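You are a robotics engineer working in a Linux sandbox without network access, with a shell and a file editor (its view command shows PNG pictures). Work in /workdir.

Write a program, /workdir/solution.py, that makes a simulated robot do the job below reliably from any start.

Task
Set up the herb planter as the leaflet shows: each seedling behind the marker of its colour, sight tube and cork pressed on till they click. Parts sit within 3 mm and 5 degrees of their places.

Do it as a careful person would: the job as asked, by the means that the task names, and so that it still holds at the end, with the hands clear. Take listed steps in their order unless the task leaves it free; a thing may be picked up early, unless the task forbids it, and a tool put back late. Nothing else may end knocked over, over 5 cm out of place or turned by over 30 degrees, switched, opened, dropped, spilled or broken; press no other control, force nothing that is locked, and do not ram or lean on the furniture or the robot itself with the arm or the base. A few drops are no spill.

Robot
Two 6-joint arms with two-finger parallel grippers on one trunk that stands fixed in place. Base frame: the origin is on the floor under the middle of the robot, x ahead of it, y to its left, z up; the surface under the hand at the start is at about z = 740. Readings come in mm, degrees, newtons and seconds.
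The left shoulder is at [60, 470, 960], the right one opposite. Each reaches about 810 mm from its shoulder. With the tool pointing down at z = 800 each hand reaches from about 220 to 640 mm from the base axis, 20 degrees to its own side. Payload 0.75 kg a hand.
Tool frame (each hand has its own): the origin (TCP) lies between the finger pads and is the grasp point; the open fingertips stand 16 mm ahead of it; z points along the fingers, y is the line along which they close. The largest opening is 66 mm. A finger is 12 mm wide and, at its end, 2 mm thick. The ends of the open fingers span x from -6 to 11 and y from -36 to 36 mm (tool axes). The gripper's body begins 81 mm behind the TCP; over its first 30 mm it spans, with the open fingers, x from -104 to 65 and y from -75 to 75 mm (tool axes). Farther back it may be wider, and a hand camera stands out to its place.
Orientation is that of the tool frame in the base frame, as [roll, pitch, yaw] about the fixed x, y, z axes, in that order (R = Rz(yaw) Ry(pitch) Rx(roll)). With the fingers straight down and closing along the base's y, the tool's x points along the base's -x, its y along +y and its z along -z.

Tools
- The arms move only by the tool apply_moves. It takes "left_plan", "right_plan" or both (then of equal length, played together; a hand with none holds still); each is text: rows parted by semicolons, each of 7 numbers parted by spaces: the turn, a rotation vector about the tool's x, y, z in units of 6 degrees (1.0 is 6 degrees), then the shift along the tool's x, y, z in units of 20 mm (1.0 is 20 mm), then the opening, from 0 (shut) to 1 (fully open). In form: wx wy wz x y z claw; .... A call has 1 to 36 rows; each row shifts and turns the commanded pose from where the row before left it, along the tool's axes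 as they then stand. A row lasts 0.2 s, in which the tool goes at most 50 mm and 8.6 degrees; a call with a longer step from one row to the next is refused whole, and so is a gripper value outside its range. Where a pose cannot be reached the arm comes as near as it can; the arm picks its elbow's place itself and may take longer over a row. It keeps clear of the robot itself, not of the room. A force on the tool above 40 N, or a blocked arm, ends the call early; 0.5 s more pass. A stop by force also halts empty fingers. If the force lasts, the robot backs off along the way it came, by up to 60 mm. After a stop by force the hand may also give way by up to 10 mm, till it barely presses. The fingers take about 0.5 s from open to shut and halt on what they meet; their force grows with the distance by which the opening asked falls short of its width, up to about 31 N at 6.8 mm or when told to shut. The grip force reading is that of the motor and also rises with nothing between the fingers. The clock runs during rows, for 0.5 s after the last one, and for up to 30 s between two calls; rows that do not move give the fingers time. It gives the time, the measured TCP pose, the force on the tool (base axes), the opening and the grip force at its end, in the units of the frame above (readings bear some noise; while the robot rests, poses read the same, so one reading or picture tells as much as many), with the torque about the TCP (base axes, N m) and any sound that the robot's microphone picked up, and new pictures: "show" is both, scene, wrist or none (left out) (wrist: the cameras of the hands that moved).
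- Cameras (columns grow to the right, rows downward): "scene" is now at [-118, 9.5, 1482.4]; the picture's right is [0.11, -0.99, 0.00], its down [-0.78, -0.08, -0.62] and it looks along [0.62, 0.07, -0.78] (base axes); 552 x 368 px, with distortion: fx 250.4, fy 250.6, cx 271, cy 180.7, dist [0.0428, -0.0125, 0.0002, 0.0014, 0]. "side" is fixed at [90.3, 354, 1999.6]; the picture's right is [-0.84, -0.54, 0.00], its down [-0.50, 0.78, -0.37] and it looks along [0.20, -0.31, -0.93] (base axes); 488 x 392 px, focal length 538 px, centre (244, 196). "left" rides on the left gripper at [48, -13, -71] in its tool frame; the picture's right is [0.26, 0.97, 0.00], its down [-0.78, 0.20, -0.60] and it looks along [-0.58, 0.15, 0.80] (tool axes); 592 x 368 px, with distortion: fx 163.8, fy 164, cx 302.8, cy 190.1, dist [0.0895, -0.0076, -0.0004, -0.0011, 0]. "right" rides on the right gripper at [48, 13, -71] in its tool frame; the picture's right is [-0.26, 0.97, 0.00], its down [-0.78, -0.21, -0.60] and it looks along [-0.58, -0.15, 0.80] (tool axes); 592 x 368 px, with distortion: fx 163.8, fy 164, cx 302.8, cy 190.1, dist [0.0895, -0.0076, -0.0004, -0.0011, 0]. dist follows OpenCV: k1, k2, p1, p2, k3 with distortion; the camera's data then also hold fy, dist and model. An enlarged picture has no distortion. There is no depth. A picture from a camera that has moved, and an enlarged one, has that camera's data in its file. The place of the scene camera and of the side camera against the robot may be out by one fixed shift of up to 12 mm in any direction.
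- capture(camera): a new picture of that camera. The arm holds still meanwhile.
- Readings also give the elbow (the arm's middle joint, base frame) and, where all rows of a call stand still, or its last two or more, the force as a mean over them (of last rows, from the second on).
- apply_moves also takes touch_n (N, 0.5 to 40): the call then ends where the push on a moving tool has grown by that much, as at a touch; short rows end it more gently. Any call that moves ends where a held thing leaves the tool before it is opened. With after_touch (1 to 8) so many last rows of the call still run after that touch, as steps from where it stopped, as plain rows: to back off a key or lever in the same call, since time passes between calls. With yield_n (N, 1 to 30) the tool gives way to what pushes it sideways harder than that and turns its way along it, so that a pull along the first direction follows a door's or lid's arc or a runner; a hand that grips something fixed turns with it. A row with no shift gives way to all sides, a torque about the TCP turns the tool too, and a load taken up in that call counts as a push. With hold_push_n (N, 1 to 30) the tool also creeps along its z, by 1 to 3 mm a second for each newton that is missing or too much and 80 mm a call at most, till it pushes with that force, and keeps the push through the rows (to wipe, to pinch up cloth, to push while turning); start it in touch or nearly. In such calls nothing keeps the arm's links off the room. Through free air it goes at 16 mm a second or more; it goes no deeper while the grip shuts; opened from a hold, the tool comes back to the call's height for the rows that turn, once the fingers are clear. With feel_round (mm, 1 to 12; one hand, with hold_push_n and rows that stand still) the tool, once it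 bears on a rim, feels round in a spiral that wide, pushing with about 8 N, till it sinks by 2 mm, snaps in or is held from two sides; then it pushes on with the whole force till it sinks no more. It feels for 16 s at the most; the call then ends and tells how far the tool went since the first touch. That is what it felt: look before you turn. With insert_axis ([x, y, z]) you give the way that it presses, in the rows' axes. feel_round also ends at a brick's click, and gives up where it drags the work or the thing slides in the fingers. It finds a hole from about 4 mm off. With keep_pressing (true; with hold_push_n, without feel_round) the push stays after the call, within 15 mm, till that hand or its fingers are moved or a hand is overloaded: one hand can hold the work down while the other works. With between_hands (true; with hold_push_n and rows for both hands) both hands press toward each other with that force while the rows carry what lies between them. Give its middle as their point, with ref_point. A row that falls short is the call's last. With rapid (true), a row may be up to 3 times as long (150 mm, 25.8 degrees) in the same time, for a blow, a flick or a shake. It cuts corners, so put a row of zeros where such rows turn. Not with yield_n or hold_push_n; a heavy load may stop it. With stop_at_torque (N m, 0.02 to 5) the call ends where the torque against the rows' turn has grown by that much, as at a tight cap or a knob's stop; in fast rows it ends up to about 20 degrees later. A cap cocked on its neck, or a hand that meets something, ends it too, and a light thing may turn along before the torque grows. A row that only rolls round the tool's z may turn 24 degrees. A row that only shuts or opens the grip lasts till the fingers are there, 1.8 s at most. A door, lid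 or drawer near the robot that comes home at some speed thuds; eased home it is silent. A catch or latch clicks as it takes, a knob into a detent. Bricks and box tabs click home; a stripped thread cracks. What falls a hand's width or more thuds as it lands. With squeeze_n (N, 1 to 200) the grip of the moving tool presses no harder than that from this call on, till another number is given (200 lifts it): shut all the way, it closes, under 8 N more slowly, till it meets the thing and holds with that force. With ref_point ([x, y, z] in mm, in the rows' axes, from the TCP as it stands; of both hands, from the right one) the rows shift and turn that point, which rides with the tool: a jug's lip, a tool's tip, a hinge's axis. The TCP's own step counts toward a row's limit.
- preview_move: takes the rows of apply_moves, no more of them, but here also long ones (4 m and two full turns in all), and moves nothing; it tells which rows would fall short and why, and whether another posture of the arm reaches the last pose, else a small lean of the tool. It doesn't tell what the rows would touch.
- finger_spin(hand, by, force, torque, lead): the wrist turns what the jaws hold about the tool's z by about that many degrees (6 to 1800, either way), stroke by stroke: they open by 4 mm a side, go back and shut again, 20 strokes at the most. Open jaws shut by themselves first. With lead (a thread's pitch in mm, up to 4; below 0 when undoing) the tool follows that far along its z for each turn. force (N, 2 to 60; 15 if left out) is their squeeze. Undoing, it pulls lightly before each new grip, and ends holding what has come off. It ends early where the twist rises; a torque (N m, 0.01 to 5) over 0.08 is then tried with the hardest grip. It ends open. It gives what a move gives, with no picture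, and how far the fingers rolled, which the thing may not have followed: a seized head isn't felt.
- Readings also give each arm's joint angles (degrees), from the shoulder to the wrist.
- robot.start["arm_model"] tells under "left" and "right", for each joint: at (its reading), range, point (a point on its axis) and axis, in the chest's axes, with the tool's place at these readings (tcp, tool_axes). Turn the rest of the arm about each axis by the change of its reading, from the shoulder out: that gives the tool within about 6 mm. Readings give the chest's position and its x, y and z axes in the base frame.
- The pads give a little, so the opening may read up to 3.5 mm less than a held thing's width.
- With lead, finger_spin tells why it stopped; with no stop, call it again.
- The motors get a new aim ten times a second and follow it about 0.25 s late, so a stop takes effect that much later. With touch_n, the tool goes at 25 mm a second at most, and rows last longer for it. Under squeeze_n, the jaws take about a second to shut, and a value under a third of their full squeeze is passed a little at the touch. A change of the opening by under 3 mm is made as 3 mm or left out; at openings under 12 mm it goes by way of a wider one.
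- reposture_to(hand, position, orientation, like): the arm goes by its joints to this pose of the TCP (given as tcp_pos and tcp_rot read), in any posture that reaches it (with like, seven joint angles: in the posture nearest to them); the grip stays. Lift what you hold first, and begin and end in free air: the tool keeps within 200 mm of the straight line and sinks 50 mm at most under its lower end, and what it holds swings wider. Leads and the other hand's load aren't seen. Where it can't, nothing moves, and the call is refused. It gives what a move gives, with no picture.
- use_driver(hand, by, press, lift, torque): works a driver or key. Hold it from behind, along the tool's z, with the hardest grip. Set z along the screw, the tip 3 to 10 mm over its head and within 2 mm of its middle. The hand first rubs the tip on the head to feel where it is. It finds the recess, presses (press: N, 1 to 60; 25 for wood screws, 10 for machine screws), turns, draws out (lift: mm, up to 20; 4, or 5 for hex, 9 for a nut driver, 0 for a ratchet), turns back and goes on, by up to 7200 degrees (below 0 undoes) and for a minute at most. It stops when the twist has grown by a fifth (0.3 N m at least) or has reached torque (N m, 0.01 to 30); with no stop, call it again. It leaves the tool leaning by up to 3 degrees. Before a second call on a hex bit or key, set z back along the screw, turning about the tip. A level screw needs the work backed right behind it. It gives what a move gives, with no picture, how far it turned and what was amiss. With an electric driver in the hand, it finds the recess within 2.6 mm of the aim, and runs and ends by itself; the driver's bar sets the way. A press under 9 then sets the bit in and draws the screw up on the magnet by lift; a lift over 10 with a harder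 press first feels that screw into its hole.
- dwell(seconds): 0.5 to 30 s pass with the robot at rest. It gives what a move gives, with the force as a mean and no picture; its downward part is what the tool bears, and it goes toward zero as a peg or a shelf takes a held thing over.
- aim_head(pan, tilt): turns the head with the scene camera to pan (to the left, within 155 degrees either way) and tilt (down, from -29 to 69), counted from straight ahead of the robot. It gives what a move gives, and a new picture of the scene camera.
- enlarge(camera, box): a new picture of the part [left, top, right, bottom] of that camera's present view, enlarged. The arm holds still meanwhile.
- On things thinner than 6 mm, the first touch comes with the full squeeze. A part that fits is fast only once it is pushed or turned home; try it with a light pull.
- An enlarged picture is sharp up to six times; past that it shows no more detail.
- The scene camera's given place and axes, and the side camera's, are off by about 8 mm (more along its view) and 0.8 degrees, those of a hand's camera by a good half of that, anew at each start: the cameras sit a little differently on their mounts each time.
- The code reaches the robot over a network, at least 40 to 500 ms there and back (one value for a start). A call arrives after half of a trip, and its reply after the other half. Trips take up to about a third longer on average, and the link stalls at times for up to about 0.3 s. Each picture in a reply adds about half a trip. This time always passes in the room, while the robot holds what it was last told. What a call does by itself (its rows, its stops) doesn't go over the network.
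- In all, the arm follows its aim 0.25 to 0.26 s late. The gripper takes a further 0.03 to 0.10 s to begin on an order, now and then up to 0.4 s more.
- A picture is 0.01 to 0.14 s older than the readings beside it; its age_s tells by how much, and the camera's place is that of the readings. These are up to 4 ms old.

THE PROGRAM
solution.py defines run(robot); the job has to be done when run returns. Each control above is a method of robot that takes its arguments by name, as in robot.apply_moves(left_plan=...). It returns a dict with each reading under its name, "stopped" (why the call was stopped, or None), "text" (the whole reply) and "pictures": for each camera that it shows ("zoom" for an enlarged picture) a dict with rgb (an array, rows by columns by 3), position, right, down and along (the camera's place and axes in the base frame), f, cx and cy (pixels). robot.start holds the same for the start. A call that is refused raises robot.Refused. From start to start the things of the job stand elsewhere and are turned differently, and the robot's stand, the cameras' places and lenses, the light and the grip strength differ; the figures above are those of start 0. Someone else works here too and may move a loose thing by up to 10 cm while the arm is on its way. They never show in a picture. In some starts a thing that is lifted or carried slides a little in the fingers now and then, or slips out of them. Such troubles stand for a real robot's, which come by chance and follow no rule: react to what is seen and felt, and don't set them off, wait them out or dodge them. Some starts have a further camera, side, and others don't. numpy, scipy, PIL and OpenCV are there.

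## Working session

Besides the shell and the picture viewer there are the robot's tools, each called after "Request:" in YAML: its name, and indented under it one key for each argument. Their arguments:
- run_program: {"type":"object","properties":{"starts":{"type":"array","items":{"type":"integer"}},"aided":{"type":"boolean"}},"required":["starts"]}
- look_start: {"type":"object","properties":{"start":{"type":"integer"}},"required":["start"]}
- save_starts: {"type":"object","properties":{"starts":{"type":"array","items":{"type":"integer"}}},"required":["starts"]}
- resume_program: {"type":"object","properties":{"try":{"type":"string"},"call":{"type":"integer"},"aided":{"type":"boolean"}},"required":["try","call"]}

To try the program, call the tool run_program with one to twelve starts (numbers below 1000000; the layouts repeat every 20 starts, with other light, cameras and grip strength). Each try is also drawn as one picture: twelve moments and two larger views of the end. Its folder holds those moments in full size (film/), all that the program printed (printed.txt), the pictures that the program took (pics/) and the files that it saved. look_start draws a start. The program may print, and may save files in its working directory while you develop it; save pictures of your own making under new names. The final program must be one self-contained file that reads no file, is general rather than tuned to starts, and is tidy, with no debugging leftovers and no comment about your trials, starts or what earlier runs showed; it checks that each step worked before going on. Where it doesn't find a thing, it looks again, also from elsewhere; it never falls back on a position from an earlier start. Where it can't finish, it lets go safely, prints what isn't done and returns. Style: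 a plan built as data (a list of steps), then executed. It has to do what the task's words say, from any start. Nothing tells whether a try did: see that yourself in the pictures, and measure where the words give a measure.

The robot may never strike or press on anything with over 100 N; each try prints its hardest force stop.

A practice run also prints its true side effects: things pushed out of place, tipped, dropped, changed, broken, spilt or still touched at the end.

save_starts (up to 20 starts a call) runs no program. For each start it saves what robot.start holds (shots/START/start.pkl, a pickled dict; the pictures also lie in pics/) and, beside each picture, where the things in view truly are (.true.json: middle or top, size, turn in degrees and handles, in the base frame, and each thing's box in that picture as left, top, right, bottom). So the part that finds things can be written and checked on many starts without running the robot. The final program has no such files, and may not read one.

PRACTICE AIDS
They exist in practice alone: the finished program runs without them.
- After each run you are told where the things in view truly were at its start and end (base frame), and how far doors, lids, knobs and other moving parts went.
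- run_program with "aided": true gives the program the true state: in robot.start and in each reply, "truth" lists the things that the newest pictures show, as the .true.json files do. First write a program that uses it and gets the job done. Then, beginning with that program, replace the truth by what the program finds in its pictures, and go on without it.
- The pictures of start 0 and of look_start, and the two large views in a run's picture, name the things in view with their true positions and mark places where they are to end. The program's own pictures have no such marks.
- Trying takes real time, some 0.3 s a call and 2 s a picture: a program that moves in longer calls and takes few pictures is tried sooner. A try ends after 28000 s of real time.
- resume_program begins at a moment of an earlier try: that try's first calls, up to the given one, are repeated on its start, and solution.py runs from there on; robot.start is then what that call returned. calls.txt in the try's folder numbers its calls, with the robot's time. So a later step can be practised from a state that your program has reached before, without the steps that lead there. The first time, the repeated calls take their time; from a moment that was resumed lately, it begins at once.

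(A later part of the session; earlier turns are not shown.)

```bash
cd /workdir && ls && wc -l src/*.py dev/wrap.py && cat dev/build.sh && cat src/10_base.py src/20_shapes.py src/25_kit.py
```

```text
dev
pics
runs
shots
solution.py
src
start0
   82 src/10_base.py
  156 src/20_shapes.py
  154 src/25_kit.py
  341 src/30_vision.py
   62 src/40_chain.py
  172 src/45_bench.py
  188 src/50_hand.py
  176 src/55_reach.py
  176 src/60_job.py
   78 dev/wrap.py
 1585 total
#!/bin/bash
cd /workdir
python3 - "$@" <<'P'
import glob,sys
s='\n\n\n'.join(open(f).read().strip('\n') for f in sorted(glob.glob('src/*.py')))+'\n'
if 'final' not in sys.argv: s+=open('dev/wrap.py').read()
open('solution.py','w').write(s);compile(s,'s','exec');print(len(s.split('\n')),'lines')
P
"""Sets up the herb planter: float, deck, sight tube, cork, pots, seedlings and markers.

The head camera maps the kit by fitting models of the parts to the edges in its pictures. Each
hand is then steered by its own camera, which sees the held part and its place at once.
Lengths are in mm, angles in degrees unless a name says otherwise, poses are 4 x 4 matrices.
"""
from dataclasses import dataclass, replace
from itertools import product

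import cv2
import numpy as np
from scipy.spatial import ConvexHull
from scipy.spatial.transform import Rotation

UP = np.array([0.0, 0.0, 1.0])


class Trouble(Exception):
    """A step did not go as planned."""


# ---------------------------------------------------------------------------------- poses

def turn(vector):
    """The rotation matrix of a rotation vector."""
    return cv2.Rodrigues(np.radians(np.asarray(vector, float)))[0]


def turn_of(matrix):
    """The rotation vector of a rotation matrix."""
    return np.degrees(Rotation.from_matrix(matrix).as_rotvec())


def pose(place=(0, 0, 0), axes=None):
    out = np.eye(4)
    out[:3, 3] = place
    if axes is not None:
        out[:3, :3] = axes
    return out


def upright(place, yaw=0.0):
    return pose(place, turn([0, 0, yaw]))


def inverse(frame):
    return pose(-frame[:3, :3].T @ frame[:3, 3], frame[:3, :3].T)


def carry(frame, points):
    return np.asarray(points, float) @ frame[:3, :3].T + frame[:3, 3]


def nudged(frame, step):
    """The frame shifted by step[:3] and turned about its own origin by step[3:], in outer axes."""
    return pose(frame[:3, 3] + step[:3], turn(step[3:]) @ frame[:3, :3])


def step_between(start, end):
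    return np.r_[end[:3, 3] - start[:3, 3], turn_of(end[:3, :3] @ start[:3, :3].T)]


def raised(frame, height):
    return pose(frame[:3, 3] + height * UP, frame[:3, :3])


def yaw_of(frame):
    return np.degrees(np.arctan2(frame[1, 0] - frame[0, 1], frame[0, 0] + frame[1, 1]))


def lean_of(frame):
    return np.degrees(np.arccos(np.clip(frame[2, 2], -1, 1)))


def norm(vector):
    return float(np.linalg.norm(vector))


def unit(vectors):
    return vectors / np.maximum(np.linalg.norm(vectors, axis=-1, keepdims=True), 1e-9)


# ---------------------------------------------------------------------------------- shapes

COLOURS = {
    'board': (205, 180, 155), 'blue': (52, 78, 128), 'bamboo': (196, 128, 64),
    'clay': (200, 86, 58), 'walnut': (135, 84, 50), 'cork': (205, 148, 92),
    'red': (225, 48, 40), 'white': (225, 200, 185), 'glass': (150, 150, 148),
    'purple': (100, 44, 105), 'yellow': (200, 148, 30), 'orange': (205, 80, 26),
    'soil': (84, 60, 48), 'table': (205, 160, 122), 'unknown': (128, 128, 128),
}
STUFF = {name: index for index, name in enumerate(COLOURS)}


def tones(rgb):
    """Logarithmic colour, in which light and colour cast are mere offsets."""
    return np.log(np.asarray(rgb, np.float32) + 12.0)


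def tint(tone):
    return tone - tone.mean(axis=-1, keepdims=True)


TONES = tones(list(COLOURS.values()))
GLOSS = np.array([name in ('blue', 'purple', 'yellow', 'orange', 'red') for name in COLOURS])


class Shape:
    """The surfaces of a thing, to trace rays and gaps, and the edges that pictures show of it."""

    def __init__(self):
        self.bands, self.blocks, self.limbs, self.curves = [], [], [], []
        self.corners = np.zeros((0, 3))

    def lathe(self, stuff, profile, rings=(), limbs=(), at=(0, 0)):
        """A turned surface; rings and limbs number the profile's points and spans that show."""
        for index, ((r0, z0), (r1, z1)) in enumerate(zip(profile, profile[1:])):
            self.bands.append((*at, r0, z0, r1, z1, STUFF[stuff]))
            if index in limbs:
                self.limbs.append((*at, r0, z0, r1, z1))
        for index in rings:
            self.ring(*profile[index], at)
        radius, heights = max(r for r, _ in profile), [z for _, z in profile]
        self._extend([at[0] - radius, at[1] - radius, min(heights)],
                     [at[0] + radius, at[1] + radius, max(heights)])
        return self

    def hull(self, stuff, points, holes=()):
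        """A convex solid, with upright holes (x, y, radius) through it."""
        planes = np.unique(np.round(ConvexHull(points).equations, 6), axis=0)
        self.blocks.append((planes, STUFF[stuff], holes))
        self._extend(*points)
        return self

    def box(self, stuff, xs, ys, zs, holes=()):
        return self.hull(stuff, [(x, y, z) for x in xs for y in ys for z in zs], holes)

    def ring(self, radius, height, at=(0, 0)):
        angle = np.linspace(0, 2 * np.pi, max(24, int(radius * 8)), endpoint=False)
        cos, sin = np.cos(angle), np.sin(angle)
        self.curves.append((np.c_[at[0] + radius * cos, at[1] + radius * sin, 0 * cos + height],
                            np.c_[-sin, cos, 0 * cos]))
        return self

    def line(self, start, end, trim=0.7):
        self.curves.append(self._line(start, end, trim))
        return self

    def frame(self, xs, ys, height, trim=0.7):
        """The four edges of a level rectangle."""
        for x in xs:
            self.line((x, ys[0], height), (x, ys[1], height), trim)
        for y in ys:
            self.line((xs[0], y, height), (xs[1], y, height), trim)
        return self

    @staticmethod
    def _line(start, end, trim):
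        start, end = np.array(start, float), np.array(end, float)
        length, way = norm(end - start), unit(end - start)
        run = np.linspace(trim, length - trim, max(3, int(length / 0.8)))
        return start + run[:, None] * way, np.tile(way, (len(run), 1))

    def _extend(self, *points):
        self.corners = np.vstack([self.corners, points])
        self.low, self.high = self.corners.min(axis=0), self.corners.max(axis=0)

    def edges(self, eye):
        """Points and tangents of each edge, with the outlines of round faces as seen from eye."""
        curves = list(self.curves)
        for x, y, r0, z0, r1, z1 in self.limbs:
            reach = max(np.hypot(eye[0] - x, eye[1] - y), 1e-6)
            cos = (r0 + (r1 - r0) * (eye[2] - z0) / (z1 - z0)) / reach
            for sign in (1, -1) if abs(cos) < 0.97 else ():
                angle = np.arctan2(eye[1] - y, eye[0] - x) + sign * np.arccos(cos)
                curves.append(self._line(*[(x + r * np.cos(angle), y + r * np.sin(angle), z)
                                           for r, z in ((r0, z0), (r1, z1))], 0.7))
        return curves

    def cloud(self):
        """Some points of the shape's edges."""
        return np.vstack([points[::8] for points, _ in self.curves])

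    def clearance(self, points):
        """A lower bound of each point's distance from the shape, with its hollows filled."""
        gaps = [(points @ planes[:, :3].T + planes[:, 3]).max(axis=1)
                for planes, _, _ in self.blocks]
        for x, y, r0, z0, r1, z1, _ in self.bands:
            gaps.append(np.maximum(np.hypot(points[:, 0] - x, points[:, 1] - y) - max(r0, r1),
                                   np.abs(points[:, 2] - (z0 + z1) / 2) - abs(z1 - z0) / 2))
        return np.min(gaps, axis=0)

    def trace(self, eye, rays):
        """For each unit ray from eye: the distance to the first surface, its stuff and normal."""
        depth, stuff = np.full(len(rays), np.inf), np.full(len(rays), -1)
        normal = np.zeros((len(rays), 3))
        rays = np.where(np.abs(rays) < 1e-9, 1e-9, rays)
        ends = np.stack([(self.low - 0.1 - eye) / rays, (self.high + 0.1 - eye) / rays])
        near = np.flatnonzero(ends.max(axis=0).min(axis=1) > ends.min(axis=0).max(axis=1).clip(0))
        if not len(near):
            return depth, stuff, normal
        rays = rays[near]

        def hit(t, valid, kind, facing):
            valid = valid & (t > 0) & (t < depth[near])
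            depth[near[valid]], stuff[near[valid]] = t[valid], kind
            normal[near[valid]] = np.broadcast_to(facing, rays.shape)[valid]

        for x, y, r0, z0, r1, z1, kind in self.bands:
            flat = eye[:2] - (x, y)
            if z0 == z1:
                t = (z0 - eye[2]) / rays[:, 2]
                radius = np.linalg.norm(flat + t[:, None] * rays[:, :2], axis=1)
                hit(t, (radius - r0) * (radius - r1) <= 0, kind, UP)
                continue
            slope = (r1 - r0) / (z1 - z0)
            r_eye, r_ray = r0 + slope * (eye[2] - z0), slope * rays[:, 2]
            a = (rays[:, :2] ** 2).sum(axis=1) - r_ray ** 2 + 1e-12
            b = rays[:, :2] @ flat - r_eye * r_ray
            square = b * b - a * (flat @ flat - r_eye ** 2)
            for sign in (1, -1):
                t = (sign * np.sqrt(square.clip(0)) - b) / a
                z = eye[2] + t * rays[:, 2]
                out = np.c_[unit(flat + t[:, None] * rays[:, :2]), 0 * t - slope]
                hit(t, (square > 0) & ((z - z0) * (z - z1) <= 0), kind, unit(out))
        for planes, kind, holes in self.blocks:
            slant = rays @ planes[:, :3].T + 1e-12
            t = -(planes[:, :3] @ eye + planes[:, 3]) / slant
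            entries = np.where(slant < 0, t, -np.inf)
            entry = entries.max(axis=1)
            valid = entry < np.where(slant > 0, t, np.inf).min(axis=1)
            for x, y, radius in holes:
                valid &= np.linalg.norm(eye[:2] + entry[:, None] * rays[:, :2] - (x, y),
                                        axis=1) > radius
            hit(entry, valid, kind, planes[entries.argmax(axis=1), :3])
        return depth, stuff, normal


# ---------------------------------------------------------------------------------- the kit

TABLE = 740.0
BOARD = np.array([170.0, 235.0, 12.0])
PITCH = 70.0
WELL, FILLER, POCKET = (0.0, 125.0), (0.0, -123.2), -44.5
HERBS = {'basil': ('purple', 77), 'chives': ('yellow', 90), 'parsley': ('orange', 70)}


def board_shape():
    """The potting board, with the rack for the markers and the stand for the float."""
    xs, ys, rack = (-BOARD[0], BOARD[0]), (-BOARD[1], BOARD[1]), ((-60, 120), (-223, -187.3))
    shape = Shape().box('board', xs, ys, (-BOARD[2], 0)).frame(xs, ys, 0, 12)
    shape.box('walnut', *rack, (0, 16)).frame(*rack, 16, 4).frame(*rack, 0, 4)
    return shape.lathe('walnut', [(17.8, 0), (17.8, 12.3), (11.3, 12.3), (11.3, 0)], (0, 1, 2),
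                       at=(-40, 200))


def trough_shape():
    shape = Shape().box('blue', (-31, 31), (-146, 146), (0, 4))
    for sign in (1, -1):
        shape.box('blue', (sign * 30.7, sign * 36.8), (-150, 150), (0, 51))
        shape.box('blue', (-35, 35), (sign * 146, sign * 152), (0, 51))
        shape.box('blue', (sign * 26.6, sign * 30.7), (-146, 146), (0, 44))
        shape.box('blue', (-31, 31), (sign * 141.3, sign * 146), (0, 44))
    for height in (0, 51):
        shape.frame((-36.8, 36.8), (-152, 152), height, 8)
    shape.frame((-30.7, 30.7), (-146, 146), 51).frame((-26.6, 26.6), (-141.3, 141.3), 44)
    shape.lathe('blue', [(13.5, 4), (13.5, 30.7), (12, 30.7), (12, 4)], (1, 2), at=WELL)
    for y in (PITCH, 0, -PITCH):
        sides, heights = (y - 11.8, y + 11.8), (22.6, 45.8)
        shape.box('blue', (-50.8, -47), sides, heights).box('blue', (-42, -36.8), sides, heights)
        shape.frame((-47, -42), (y - 6.8, y + 6.8), 45.8)
        for side, height in zip(sides, heights):
            shape.box('blue', (-47, -42), (side, y + 6.8 * np.sign(side - y)), heights)
            shape.line((-50.8, side, 45.8), (-36.8, side, 45.8))
            shape.line((-50.8, sides[0], height), (-50.8, sides[1], height))
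    return shape


def deck_shape():
    holes = [(0, y, 21.6) for y in (PITCH, 0, -PITCH)] + [(*FILLER, 11.75)]
    shape = Shape().box('bamboo', (-30, 30), (-145, 145), (0, 15), holes)
    for height in (0, 15):
        shape.frame((-30, 30), (-145, 145), height, 4)
    for x, y, radius in holes:
        shape.lathe('bamboo', [(radius, 0), (radius, 15)], (0, 1), at=(x, y))
    return shape.lathe('bamboo', [(8.4, 15), (8.4, 21), (7.5, 23), (5.6, 23), (5.6, 0)], (1, 3),
                       at=WELL)


def float_shape():
    shape = Shape().lathe('white', [(0, 0), (10, 0), (10, 17), (3.6, 20)], (2,), (1,))
    return shape.lathe('red', [(3.6, 20), (3.6, 63), (2.5, 65.3), (0, 66)], (0,), (0,))


def tube_shape():
    return Shape().lathe('glass', [(12.7, 0), (12.7, 44), (11, 45), (0, 45)], (0, 1), (0,))


def cork_shape():
    return Shape().lathe('cork', [(0, 0), (9.7, 0), (11.5, 13), (16, 13), (16, 24), (15, 26),
                                  (0, 26)], (1, 3, 5), (1, 3))


def pot_shape():
    return Shape().lathe('clay', [(0, 0), (17.8, 0), (21.4, 27), (26, 27), (26, 38), (17.2, 38),
                                  (15, 3), (0, 3)], (1, 3, 4, 5), (1, 3))


def seedling_shape(colour, height):
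    shape = Shape().lathe(colour, [(0, 0), (13.8, 0), (16.5, 20), (16.6, 50.3), (15.2, 50.3)],
                          (1, 3, 4), (1, 2))
    shape.lathe('soil', [(15.2, 50.3), (15.2, 49.3), (0, 49.3)])
    return shape.lathe('unknown', [(6, 50.3), (16, 65), (16, height), (0, height)])


def marker_shape(colour):
    shape = Shape().box(colour, (-2, 2), (-18, 18), (31.8, 54))
    shape.box(colour, (-2, 2), (-6, 6), (0, 31.8))
    outline = [(-6, 0), (-6, 31.8), (-18, 31.8), (-18, 54), (18, 54), (18, 31.8), (6, 31.8), (6, 0)]
    for x in (-2, 2):
        for start, end in zip(outline, outline[1:]):
            shape.line((x, *start), (x, *end))
    return shape


ANY_WAY = tuple(range(-90, 91, 10))


@dataclass(eq=False)
class Kind:
    """A sort of part and how to hold it.

    The fingertips reach down to the height low, and lean by tilt at the most. Each grip is (y,
    headings, width): where along the part, how the hand may be turned and how wide the part is.
    """
    shape: Shape
    low: float = 0.0
    grips: tuple = ()
    squeeze: float = 14.0
    tilt: int = 45
    sockets: tuple = ()
    colour: str = None

    @property
    def round(self):
        return bool(self.grips) and self.grips[0][1] is ANY_WAY


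KINDS = {
    'trough': Kind(trough_shape()),
    'board': Kind(board_shape()),
    'deck': Kind(deck_shape(), 8.5, ((PITCH / 2, (0,), 28), (-PITCH / 2, (0,), 28),
                                     (118, (0,), 54), (-118, (0,), 54)), 200, 30),
    'pot': Kind(pot_shape(), 29.5, ((0, ANY_WAY, 52),)),
    **{f'{herb} seedling': Kind(seedling_shape(colour, height), 38.5, ((0, ANY_WAY, 33),),
                                colour=colour) for herb, (colour, height) in HERBS.items()},
    **{f'{herb} marker': Kind(marker_shape(colour), 37, ((0, range(-15, 16, 5), 36),), tilt=70,
                              sockets=((-40, -205), (30, -205), (100, -205)), colour=colour)
       for herb, (colour, _) in HERBS.items()},
    'float': Kind(float_shape(), 50, ((0, ANY_WAY, 7),), sockets=((-40, 200),)),
    'tube': Kind(tube_shape(), 22, ((0, ANY_WAY, 26),), 200),
    'cork': Kind(cork_shape(), 16, ((0, ANY_WAY, 32),), 200),
}


@dataclass(eq=False)
class Step:
    """One part of the leaflet: a part of this kind goes to the place at, in the frame of base.

    It enters its place sink above its seat, and is clear of the base clear above it.
    """
    name: str
    kind: str
    base: str
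    at: tuple
    sink: float
    clear: float
    clicks: bool = False


ROW = (('basil', PITCH), ('chives', 0.0), ('parsley', -PITCH))
PLAN = [
    Step('float', 'float', 'trough', (*WELL, 7), sink=24, clear=44),
    Step('deck', 'deck', 'trough', (0, 0, 44), sink=7, clear=30),
    Step('sight tube', 'tube', 'deck', (*WELL, 15), sink=8, clear=15, clicks=True),
    Step('cork', 'cork', 'deck', (*FILLER, 2), sink=13, clear=13, clicks=True),
    *[Step(f'{herb} pot', 'pot', 'deck', (0, y, -12), sink=27, clear=27) for herb, y in ROW],
    *[Step(f'{herb} seedling', f'{herb} seedling', f'{herb} pot', (0, 0, 3), sink=35, clear=35)
      for herb, _ in sorted(ROW, key=lambda entry: HERBS[entry[0]][1])],
    *[Step(f'{herb} marker', f'{herb} marker', 'trough', (POCKET, y, 26), sink=20, clear=20)
      for herb, y in ROW],
]
```

```bash
cd /workdir && cat src/30_vision.py src/40_chain.py
```

```text
# ---------------------------------------------------------------------------------- vision

class View:
    """One picture with its lens. mount is the camera's pose in the frame that bears it."""

    def __init__(self, picture, mount=None):
        self.rgb = np.asarray(picture['rgb'])[:, :, :3].astype(np.float32)
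        self.size = np.array(self.rgb.shape[1::-1])
        self.focal = np.array([picture['f'], picture.get('fy') or picture['f']], float)
        self.centre = np.array([picture['cx'], picture['cy']], float) - 0.5
        self.dist = np.zeros(5) if picture.get('dist') is None else np.array(picture['dist'], float)
        left, _, right = np.linalg.svd(np.c_[picture['right'], picture['down'], picture['along']])
        self.given = pose(picture['position'], left @ right)
        self.mount = np.eye(4) if mount is None else mount

    def project(self, points):
        points = carry(inverse(self.mount), points)
        depth = np.maximum(points[..., 2], 1e-3)
        x, y = points[..., 0] / depth, points[..., 1] / depth
        k1, k2, p1, p2, k3 = self.dist
        rr = np.minimum(x * x + y * y, 5.0)
        gain = 1 + rr * (k1 + rr * (k2 + rr * k3))
        bent = np.stack([x * gain + 2 * p1 * x * y + p2 * (rr + 2 * x * x),
                         y * gain + p1 * (rr + 2 * y * y) + 2 * p2 * x * y], axis=-1)
        return bent * self.focal + self.centre

    def slopes(self, points):
        """How the pixels of points move with the points: an array of 2 x 3 matrices."""
        pixels = self.project(points)
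        return np.stack([(self.project(points + 0.01 * way) - pixels) / 0.01
                         for way in np.eye(3)], axis=-1)

    def shows(self, points, margin=4.0):
        pixels = self.project(points)
        return ((pixels > margin) & (pixels < self.size - 1 - margin)).all(axis=-1) \
            & (unit(points - self.mount[:3, 3]) @ self.mount[:3, 2] > 0.4)

    def sample(self, pixels, image=None):
        """The picture's values at an array of pixels (rows by columns by 2)."""
        pixels, image = pixels.astype(np.float32), self.rgb if image is None else image
        return np.hstack([cv2.remap(image, part, None, cv2.INTER_LINEAR,
                                    borderMode=cv2.BORDER_REPLICATE)
                          for part in np.array_split(pixels, pixels.shape[1] // 30000 + 1, 1)])


class Body:
    """A shape in a fit. Its pose is in the world, or in the bearer's frame if it rides along.

    slack holds how far the pose may be off (3 shifts, 3 turns about the pivot); a body without
    it is fixed. A body that is not used only hides others.
    """

    def __init__(self, shape, frame, slack=None, rides=False, used=True, pivot=(0, 0, 0)):
        self.shape, self.pose, self.pivot = shape, frame, pose(pivot)
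        self.start = frame @ self.pivot
        self.slack = None if slack is None else np.array(slack, float)
        self.rides, self.used = rides, used
        self.seen, self.support, self.spread = 0, 0.0, np.full(6, np.inf)

    def before(self, bearer):
        return self.pose if self.rides else inverse(bearer) @ self.pose

    def nudge(self, step):
        self.pose = nudged(self.pose @ self.pivot, step) @ inverse(self.pivot)


def trace(bodies, bearer, eye, rays, ground):
    """The distance, stuff and normal of what each ray meets first, in the bearer's frame."""
    depth, stuff = np.full(len(rays), np.inf), np.full(len(rays), STUFF[ground])
    normal = np.zeros((len(rays), 3))
    for body in bodies:
        frame = body.before(bearer)
        t, kind, facing = body.shape.trace(carry(inverse(frame), eye), rays @ frame[:3, :3])
        first = t < depth
        depth[first], stuff[first] = t[first], kind[first]
        normal[first] = facing[first] @ frame[:3, :3].T
    return depth, stuff, normal * -np.sign((normal * rays).sum(axis=1, keepdims=True))


def likeness(got, sides, leeway):
    """How well the tints on the two sides of edges agree with the stuffs expected there."""
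    wanted = tint(TONES[sides])[:, :, None]
    sheen = tint(TONES[STUFF['board']]) - wanted
    share = (((got - wanted) * sheen).sum(axis=-1, keepdims=True)
             / ((sheen ** 2).sum(axis=-1, keepdims=True) + 1e-3)).clip(-0.5, 0.75)
    wanted = wanted + GLOSS[sides][:, :, None, None] * share * sheen
    change = wanted[1] - wanted[0]
    error = np.linalg.norm(got[1] - got[0] - change, axis=-1)
    return np.exp(-0.5 * (error / (0.13 + 0.4 * np.linalg.norm(change, axis=-1))) ** 2
                  - 0.5 * ((got - wanted) ** 2).sum(axis=(0, 3)) / leeway ** 2)


class Probes:
    """The visible edge points of the bodies in one view, and the colour steps found across them."""

    SPACING = 3.0
    CHOICES = 4

    def __init__(self, view, bearer, bodies, ground='table'):
        self.view, eye = view, view.mount[:3, 3]
        rows = [np.zeros((0, 11))]
        for index, body in enumerate(bodies):
            frame = body.before(bearer)
            curves = body.shape.edges(carry(inverse(frame), eye)) if body.used else []
            if not curves:
                continue
            local, tangent = (np.vstack(part) for part in zip(*curves))
            number = np.repeat(np.arange(len(curves)), [len(curve[0]) for curve in curves])
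            points = carry(frame, local)
            steps = np.linalg.norm(np.diff(view.project(points), axis=0, prepend=0), axis=1)
            run = np.cumsum(steps.clip(0, self.SPACING)) // self.SPACING
            keep = view.shows(points) & (np.diff(run, prepend=-1) > 0)
            rows.append(np.c_[local, points, tangent @ frame[:3, :3].T,
                              0 * number + index, number][keep])
        rows = np.vstack(rows)
        points, tangent = rows[:, 3:6], rows[:, 6:9]
        length = np.linalg.norm(points - eye, axis=1)
        across = unit(np.cross(points - eye, tangent))
        slopes = view.slopes(points)
        normal = unit(np.einsum('nij,nj->ni', slopes, tangent))[:, ::-1] * (1, -1)
        gain = np.einsum('ni,nij,nj->n', normal, slopes, across)
        normal *= np.sign(gain)[:, None]
        pixel_wide = across / np.maximum(np.abs(gain), 1e-3)[:, None]
        offsets = (0, -1.3, 1.3, -4, 4)
        rays = unit(np.vstack([points - eye + k * pixel_wide for k in offsets]))
        depth, stuff, facing = (part.reshape(len(offsets), len(rows), *part.shape[1:])
                                for part in trace(bodies, bearer, eye, rays, ground))
        front = depth < length - 1.5
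        keep = ~front[0] | (~(front[1] & front[2]) & (np.abs(depth[0] - length) < 6))
        keep &= (stuff != STUFF['unknown']).all(axis=0)
        keep &= (stuff[1] != stuff[2]) | ((facing[1] * facing[2]).sum(axis=1) < 0.8) \
            | (np.abs(np.minimum(depth[1], 1e4) - np.minimum(depth[2], 1e4)) > 12)
        self.local, self.curve = rows[keep, :3], rows[keep, 10].astype(int)
        self.body, self.sides = rows[keep, 9].astype(int), stuff[1:3, keep]
        self.normal, self.pixel = normal[keep], view.project(points[keep])
        self.found, self.merit = np.zeros((2, len(self.pixel), self.CHOICES))

    def search(self, reach):
        """Finds the colour steps within reach pixels, and rates them by the colours expected."""
        if not len(self.pixel):
            return
        run = np.arange(-reach - 3.5, reach + 3.6, 0.5)
        line = self.pixel[:, None] + run[:, None] * self.normal[:, None]
        along = self.normal[:, None, ::-1] * (1, -1)
        rgb = sum(self.view.sample(line + k * along) for k in (-1.2, 0, 1.2)) / 3
        rgb = cv2.GaussianBlur(rgb, (7, 1), 1.0)
        tone = tones(rgb)
        merit = likeness(tint(np.stack([tone[:, 1:-9], tone[:, 9:-1]])), self.sides, 0.4)
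        strength = np.linalg.norm(tone[:, 6:-4] - tone[:, 4:-6], axis=-1)
        merit *= strength ** 2 / (strength ** 2 + 0.09 ** 2)
        rise = np.linalg.norm(rgb[:, 6:-4] - rgb[:, 4:-6], axis=-1)
        low, peak, high = rise[:, :-2], rise[:, 1:-1], rise[:, 2:]
        merit = merit[:, 1:-1] * ((peak >= low) & (peak > high))
        place = run[6:-6] + 0.25 * (high - low) / np.maximum(2 * peak - low - high, 1e-6)
        best = np.argsort(-merit, axis=1)[:, :self.CHOICES]
        self.merit = np.take_along_axis(merit, best, axis=1)
        self.found = np.where(self.merit > 0, np.take_along_axis(place, best, axis=1), 0.0)

    def match(self, moved, blur, some=slice(None)):
        """Each probe's way to its likeliest step and its trust, were the model moved so far."""
        miss = self.found[some] - moved[..., None]
        weight = self.merit[some] * np.exp(-0.5 * (miss / blur) ** 2)
        total = weight.sum(axis=-1)
        return (weight * miss).sum(axis=-1) / (total + 1e-9), total / (total + 0.15)

    def slopes(self, bearer, bodies, loose):
        """How the probes move across their edges with each unknown, and how far they have moved."""
        rows = np.zeros((len(self.pixel), 6 + 6 * len(loose)))
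        outer, points = np.zeros((2, len(self.pixel), 3))
        for index in np.unique(self.body):
            mine = self.body == index
            outer[mine] = carry(bodies[index].pose, self.local[mine])
            points[mine] = carry(bodies[index].before(bearer), self.local[mine])
        moved = ((self.view.project(points) - self.pixel) * self.normal).sum(axis=1)
        pulls = np.einsum('ni,nij->nj', self.normal, self.view.slopes(points))
        for index in np.unique(self.body):
            body, mine = bodies[index], self.body == index
            pull = pulls[mine] if body.rides else pulls[mine] @ bearer[:3, :3].T

            def about(frame):
                return np.c_[pull, np.radians(np.cross(outer[mine] - frame[:3, 3], pull))]

            if not body.rides:
                rows[mine, :6] = -about(bearer)
            if body.slack is not None:
                column = 6 + 6 * loose.index(body)
                rows[mine, column:column + 6] = about(body.pose @ body.pivot)
        return rows, moved

    def best_guess(self, rows, moved, slack, reach):
        """The step of six unknowns, among random ones within their slack, that most edges favour."""
        some = np.flatnonzero(rows.any(axis=1))
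        some = some[::len(some) // 300 + 1]
        random, best = np.random.default_rng(0), np.zeros(6)
        for width in (1.2, 0.5, 0.25) if len(some) else ():
            steps = best + np.vstack([np.zeros(6), random.normal(size=(700, 6))]) * slack * width
            blur = max(1.2, reach * width / 7)
            trust = self.match(moved[some] + steps @ rows[some].T, blur, some)[1]
            cost = ((steps / np.maximum(slack, 1e-3)) ** 2).sum(axis=1)
            best = steps[np.argmax(trust.mean(axis=1) - 0.002 * cost)]
        return best


def fit(views, bearer, slack, bodies, reaches):
    """Fits the pose of the cameras' bearer, and of the loose bodies, to the views.

    reaches are the search ranges of the rounds, in pixels of the first view. Returns the pose
    and its covariance; each body gets its pose, spread and share of edges found.
    """
    start = bearer
    loose = [body for body in bodies if body.slack is not None]
    slacks = np.array([slack] + [body.slack for body in loose], float)
    prior = 1 / np.maximum(slacks.ravel(), 1e-3) ** 2
    scales = [min(view.focal[0] / views[0].focal[0], 3.0) for view in views]
    for reach in reaches:
        probes = [Probes(view, bearer, bodies) for view in (views if reach < 7 else views[:1])]
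        for probe, scale in zip(probes, scales):
            probe.search(np.ceil(reach * scale))
        for index in range(len(slacks)) if reach == reaches[0] and reach >= 7 else ():
            if slacks[index].max() > 1:
                rows, moved = probes[0].slopes(bearer, bodies, loose)
                step = probes[0].best_guess(rows[:, 6 * index:6 * index + 6], moved,
                                            slacks[index], reach)
                if index:
                    loose[index - 1].nudge(step)
                else:
                    bearer = nudged(bearer, step)
        for blur in np.geomspace(min(reach / 2.5, 3.0), max(reach / 12, 0.7), 4):
            matrix = np.diag(prior)
            vector = prior * np.concatenate([step_between(bearer, start)] + [
                step_between(body.pose @ body.pivot, body.start) for body in loose])
            tally = np.zeros((len(bodies), 2))
            for probe, scale in zip(probes, scales):
                rows, moved = probe.slopes(bearer, bodies, loose)
                miss, trust = probe.match(moved, blur * np.sqrt(scale))
                weight = trust / (3 * blur * scale)
                matrix += rows.T @ (rows * weight[:, None])
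                vector += rows.T @ (miss * weight)
                np.add.at(tally, probe.body, np.c_[np.ones(len(trust)), trust > 0.45])
            step = np.linalg.solve(matrix, vector).reshape(-1, 6)
            bearer = nudged(bearer, step[0])
            for body, change in zip(loose, step[1:]):
                body.nudge(change)
    doubt = np.linalg.inv(matrix)
    for body, (seen, found) in zip(bodies, tally):
        body.seen, body.support = int(seen), found / max(seen, 1)
    for body, row in zip(loose, np.sqrt(np.diag(doubt)).reshape(-1, 6)[1:]):
        body.spread = row
    return bearer, doubt[:6, :6]


def support_of(bodies):
    """The share of all the bodies' edges that the last fit found."""
    return sum(body.seen * body.support for body in bodies) \
        / max(sum(body.seen for body in bodies), 30)


def scan(view, camera, shape, attitudes, places, step):
    """Poses of a shape, best first, whose outline shows the right colours in the view.

    Each of the attitudes (poses about the origin) is tried at each of the places, step mm apart.
    """
    middle, found = places.mean(axis=0), []
    wide = 0.8 * step * view.focal[0] / norm(middle - camera[:3, 3])
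    tints = tint(tones(cv2.GaussianBlur(view.rgb, (0, 0), 0.4 * wide)))
    for attitude in attitudes:
        probes = Probes(view, camera, [Body(shape, pose(middle) @ attitude)], 'board')
        outline = np.flatnonzero(probes.sides[0] != probes.sides[1])
        spots = places
        for count, kept in ((9, len(places) // 30 + 40), (60, 40)) if len(outline) else ():
            some = outline[np.linspace(0, len(outline) - 1, count).astype(int)]
            pixels = view.project(carry(inverse(camera),
                                        carry(attitude, probes.local[some])[:, None] + spots))
            got = np.stack([view.sample(pixels + k * probes.normal[some, None], tints)
                            for k in (-wide, wide)])
            contrast = ((got[1] - got[0]) ** 2).sum(axis=-1)
            score = (likeness(got, probes.sides[:, some], 0.25)
                     * contrast / (contrast + 0.05 ** 2)).mean(axis=0)
            order = np.argsort(-score)[:kept]
            spots, score = spots[order], score[order]
        found += [(value, pose(spot) @ attitude) for value, spot in zip(score, spots)]
    return sorted(found, key=lambda entry: -entry[0])


# The straight edges of a finger's outline, with y counted from its tip's inner face.
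FINGER_EDGES = [((-4.0, 0.4, 12.7), (-23.9, 5.9, -43.4), 24),
                ((7.3, 3.8, 13.8), (12.6, 14.2, -11.0), 14),
                ((-0.9, 0.1, 16.0), (5.0, 0.1, 16.0), 5)]


def finger_points(points, gap):
    """Points of one finger, as they lie on each of the two at this opening."""
    return [(np.asarray(points, float) + (0, gap / 2, 0)) * (1, sign, 1) for sign in (1, -1)]


def find_mount(view, gap):
    """The hand camera's pose in the tool frame, from the dark outline of the open fingers."""
    line = np.vstack([np.linspace(a, b, count) for a, b, count in FINGER_EDGES])
    ahead = np.vstack([np.tile(np.subtract(b, a), (count, 1)) for a, b, count in FINGER_EDGES])
    points, further, inner = (np.vstack(finger_points(part, gap)) for part in
                              (line, line + 0.01 * ahead, 0 * line + (6, 3, -5)))

    def outline(step):
        view.mount = nudged(given, step)
        pixels = view.project(points)
        normal = unit(view.project(further) - pixels)[:, ::-1] * (1, -1)
        return pixels, normal * np.sign(((pixels - view.project(inner)) * normal).sum(1))[:, None]

    given, bright = view.mount, cv2.GaussianBlur(view.rgb.max(axis=2), (0, 0), 0.8)
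    normal = outline(np.zeros(6))[1]
    shifts = np.mgrid[-16:16.1:1.0, -12:12.1:1.0, -18:18.1:1.5].reshape(3, -1).T
    pixels = view.project(points - shifts[:, None])
    outside, inside = (tones(view.sample(pixels + k * normal, bright)) for k in (3, -3))
    step = np.r_[shifts[(outside - inside).clip(-0.3, 0.7).mean(axis=1).argmax()], 0, 0, 0]
    prior = 1 / np.array([7, 7, 7, 0.35, 0.35, 0.35]) ** 2
    for reach in (8, 5, 3, 3, 3):
        pixels, normal = outline(step)
        run = np.arange(-reach, reach + 0.01, 0.25)
        level = view.sample(pixels[:, None] + run[:, None] * normal[:, None], bright)
        rise = (level[:, 4:] - level[:, :-4]) * np.exp(-0.5 * (run[2:-2] / reach) ** 2)
        miss = run[2:-2][rise.argmax(axis=1)]
        weight = (rise.max(axis=1) / 15).clip(0, 1) / (1 + (miss * 5 / reach) ** 2)
        rows = np.array([((outline(step + 0.01 * way)[0] - pixels) * normal).sum(axis=1) / 0.01
                         for way in np.eye(6)]).T
        step = step + np.linalg.solve(rows.T @ (rows * weight[:, None]) + np.diag(prior),
                                      rows.T @ (miss * weight) - prior * step)
    return nudged(given, step), weight.mean()


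def finger_masks(gap):
    """Rough solids round the fingers, which hide what lies behind them."""
    blade = [(x, y, 16.5) for x in (-3.3, 7.4) for y in (-0.2, 3.2)] \
        + [(x, y, -50) for x in (-27, 22) for y in (6.0, 31)]
    bulge = [(x, y, z) for x, z in ((8, -34), (33, -48), (33, -60), (-28, -80), (15, -80))
             for y in (5.5, 31)]
    shape = Shape()
    for points in finger_points(blade, gap) + finger_points(bulge, gap):
        shape.hull('unknown', points)
    return Body(shape, np.eye(4), rides=True, used=False)


# ---------------------------------------------------------------------------------- kinematics

JOINTS = [0, 1, 3, 4, 5, 6]
FULL_LENGTH = 602.0
CRANK = 12.5


class Chain:
    """The six joints of one arm, from the model that the robot gives at its start."""

    def __init__(self, start, side):
        model = start['arm_model'][side]
        chest = pose(start['chest position'], np.array(start['chest axes'], float).T)
        self.at = np.array(model['at'], float)[JOINTS]
        self.limits = np.array(model['range'], float)[JOINTS]
        self.limits[2, 0] = CRANK + 3
        self.points = carry(chest, np.array(model['point'])[JOINTS])
        self.axes = unit(np.array(model['axis'], float)[JOINTS] @ chest[:3, :3].T)
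        left, _, right = np.linalg.svd(np.array(model['tool_axes'], float).T)
        self.tool = chest @ pose(model['tcp'], left @ right)
        self.shoulder, self.wrist = self.points[1], carry(inverse(self.tool), self.points[4])

    def links(self, angles):
        """The tool's pose, and a point on each joint's axis and that axis."""
        frame, points, axes = np.eye(4), [], []
        for point, axis, angle in zip(self.points, self.axes, angles - self.at):
            points.append(carry(frame, point))
            axes.append(frame[:3, :3] @ axis)
            spin = turn(axis * angle)
            frame = frame @ pose(point - spin @ point, spin)
        return frame @ self.tool, np.array(points), np.array(axes)

    def slopes(self, angles):
        """The tool's pose, and its shift and turn for a degree of each joint."""
        tool, points, axes = self.links(angles)
        return tool, np.c_[np.radians(np.cross(axes, tool[:3, 3] - points)), axes].T

    def posture(self, goal):
        """Nearly the joint angles that reach goal with the elbow up and the wrist bent forward."""
        arm = carry(goal, self.wrist) - self.shoulder
        fold, slope = np.degrees(np.arccos([min(norm(arm) / FULL_LENGTH, 1), unit(arm)[2]]))
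        waist = np.degrees(np.arctan2(arm[1], arm[0])) * self.axes[0, 2]
        angles = np.array([waist, slope - fold - CRANK, 2 * fold + CRANK, 0, 0, 0])
        straight, _, axes = self.links(angles)
        forearm = np.c_[np.cross(axes[4], axes[3]), axes[4], axes[3]]
        bent = Rotation.from_matrix(forearm.T @ goal[:3, :3] @ straight[:3, :3].T @ forearm)
        angles[3:] = bent.as_euler('ZYZ', degrees=True) * (1, 1, np.sign(axes[5] @ axes[3]))
        return angles

    def solve(self, goal, angles):
        """The joint angles near the given ones that come closest to goal, and the miss in mm."""
        scale = np.array([1, 1, 1, 3, 3, 3.0])
        for _ in range(40):
            tool, slopes = self.slopes(angles)
            miss, slopes = step_between(tool, goal) * scale, slopes * scale[:, None]
            if norm(miss) < 0.01:
                break
            step = np.linalg.solve(slopes.T @ slopes + 0.01 * np.eye(6), slopes.T @ miss)
            angles = np.clip(angles + step * min(1, 20 / np.abs(step).max()), *self.limits.T)
        return angles, norm(miss)
```

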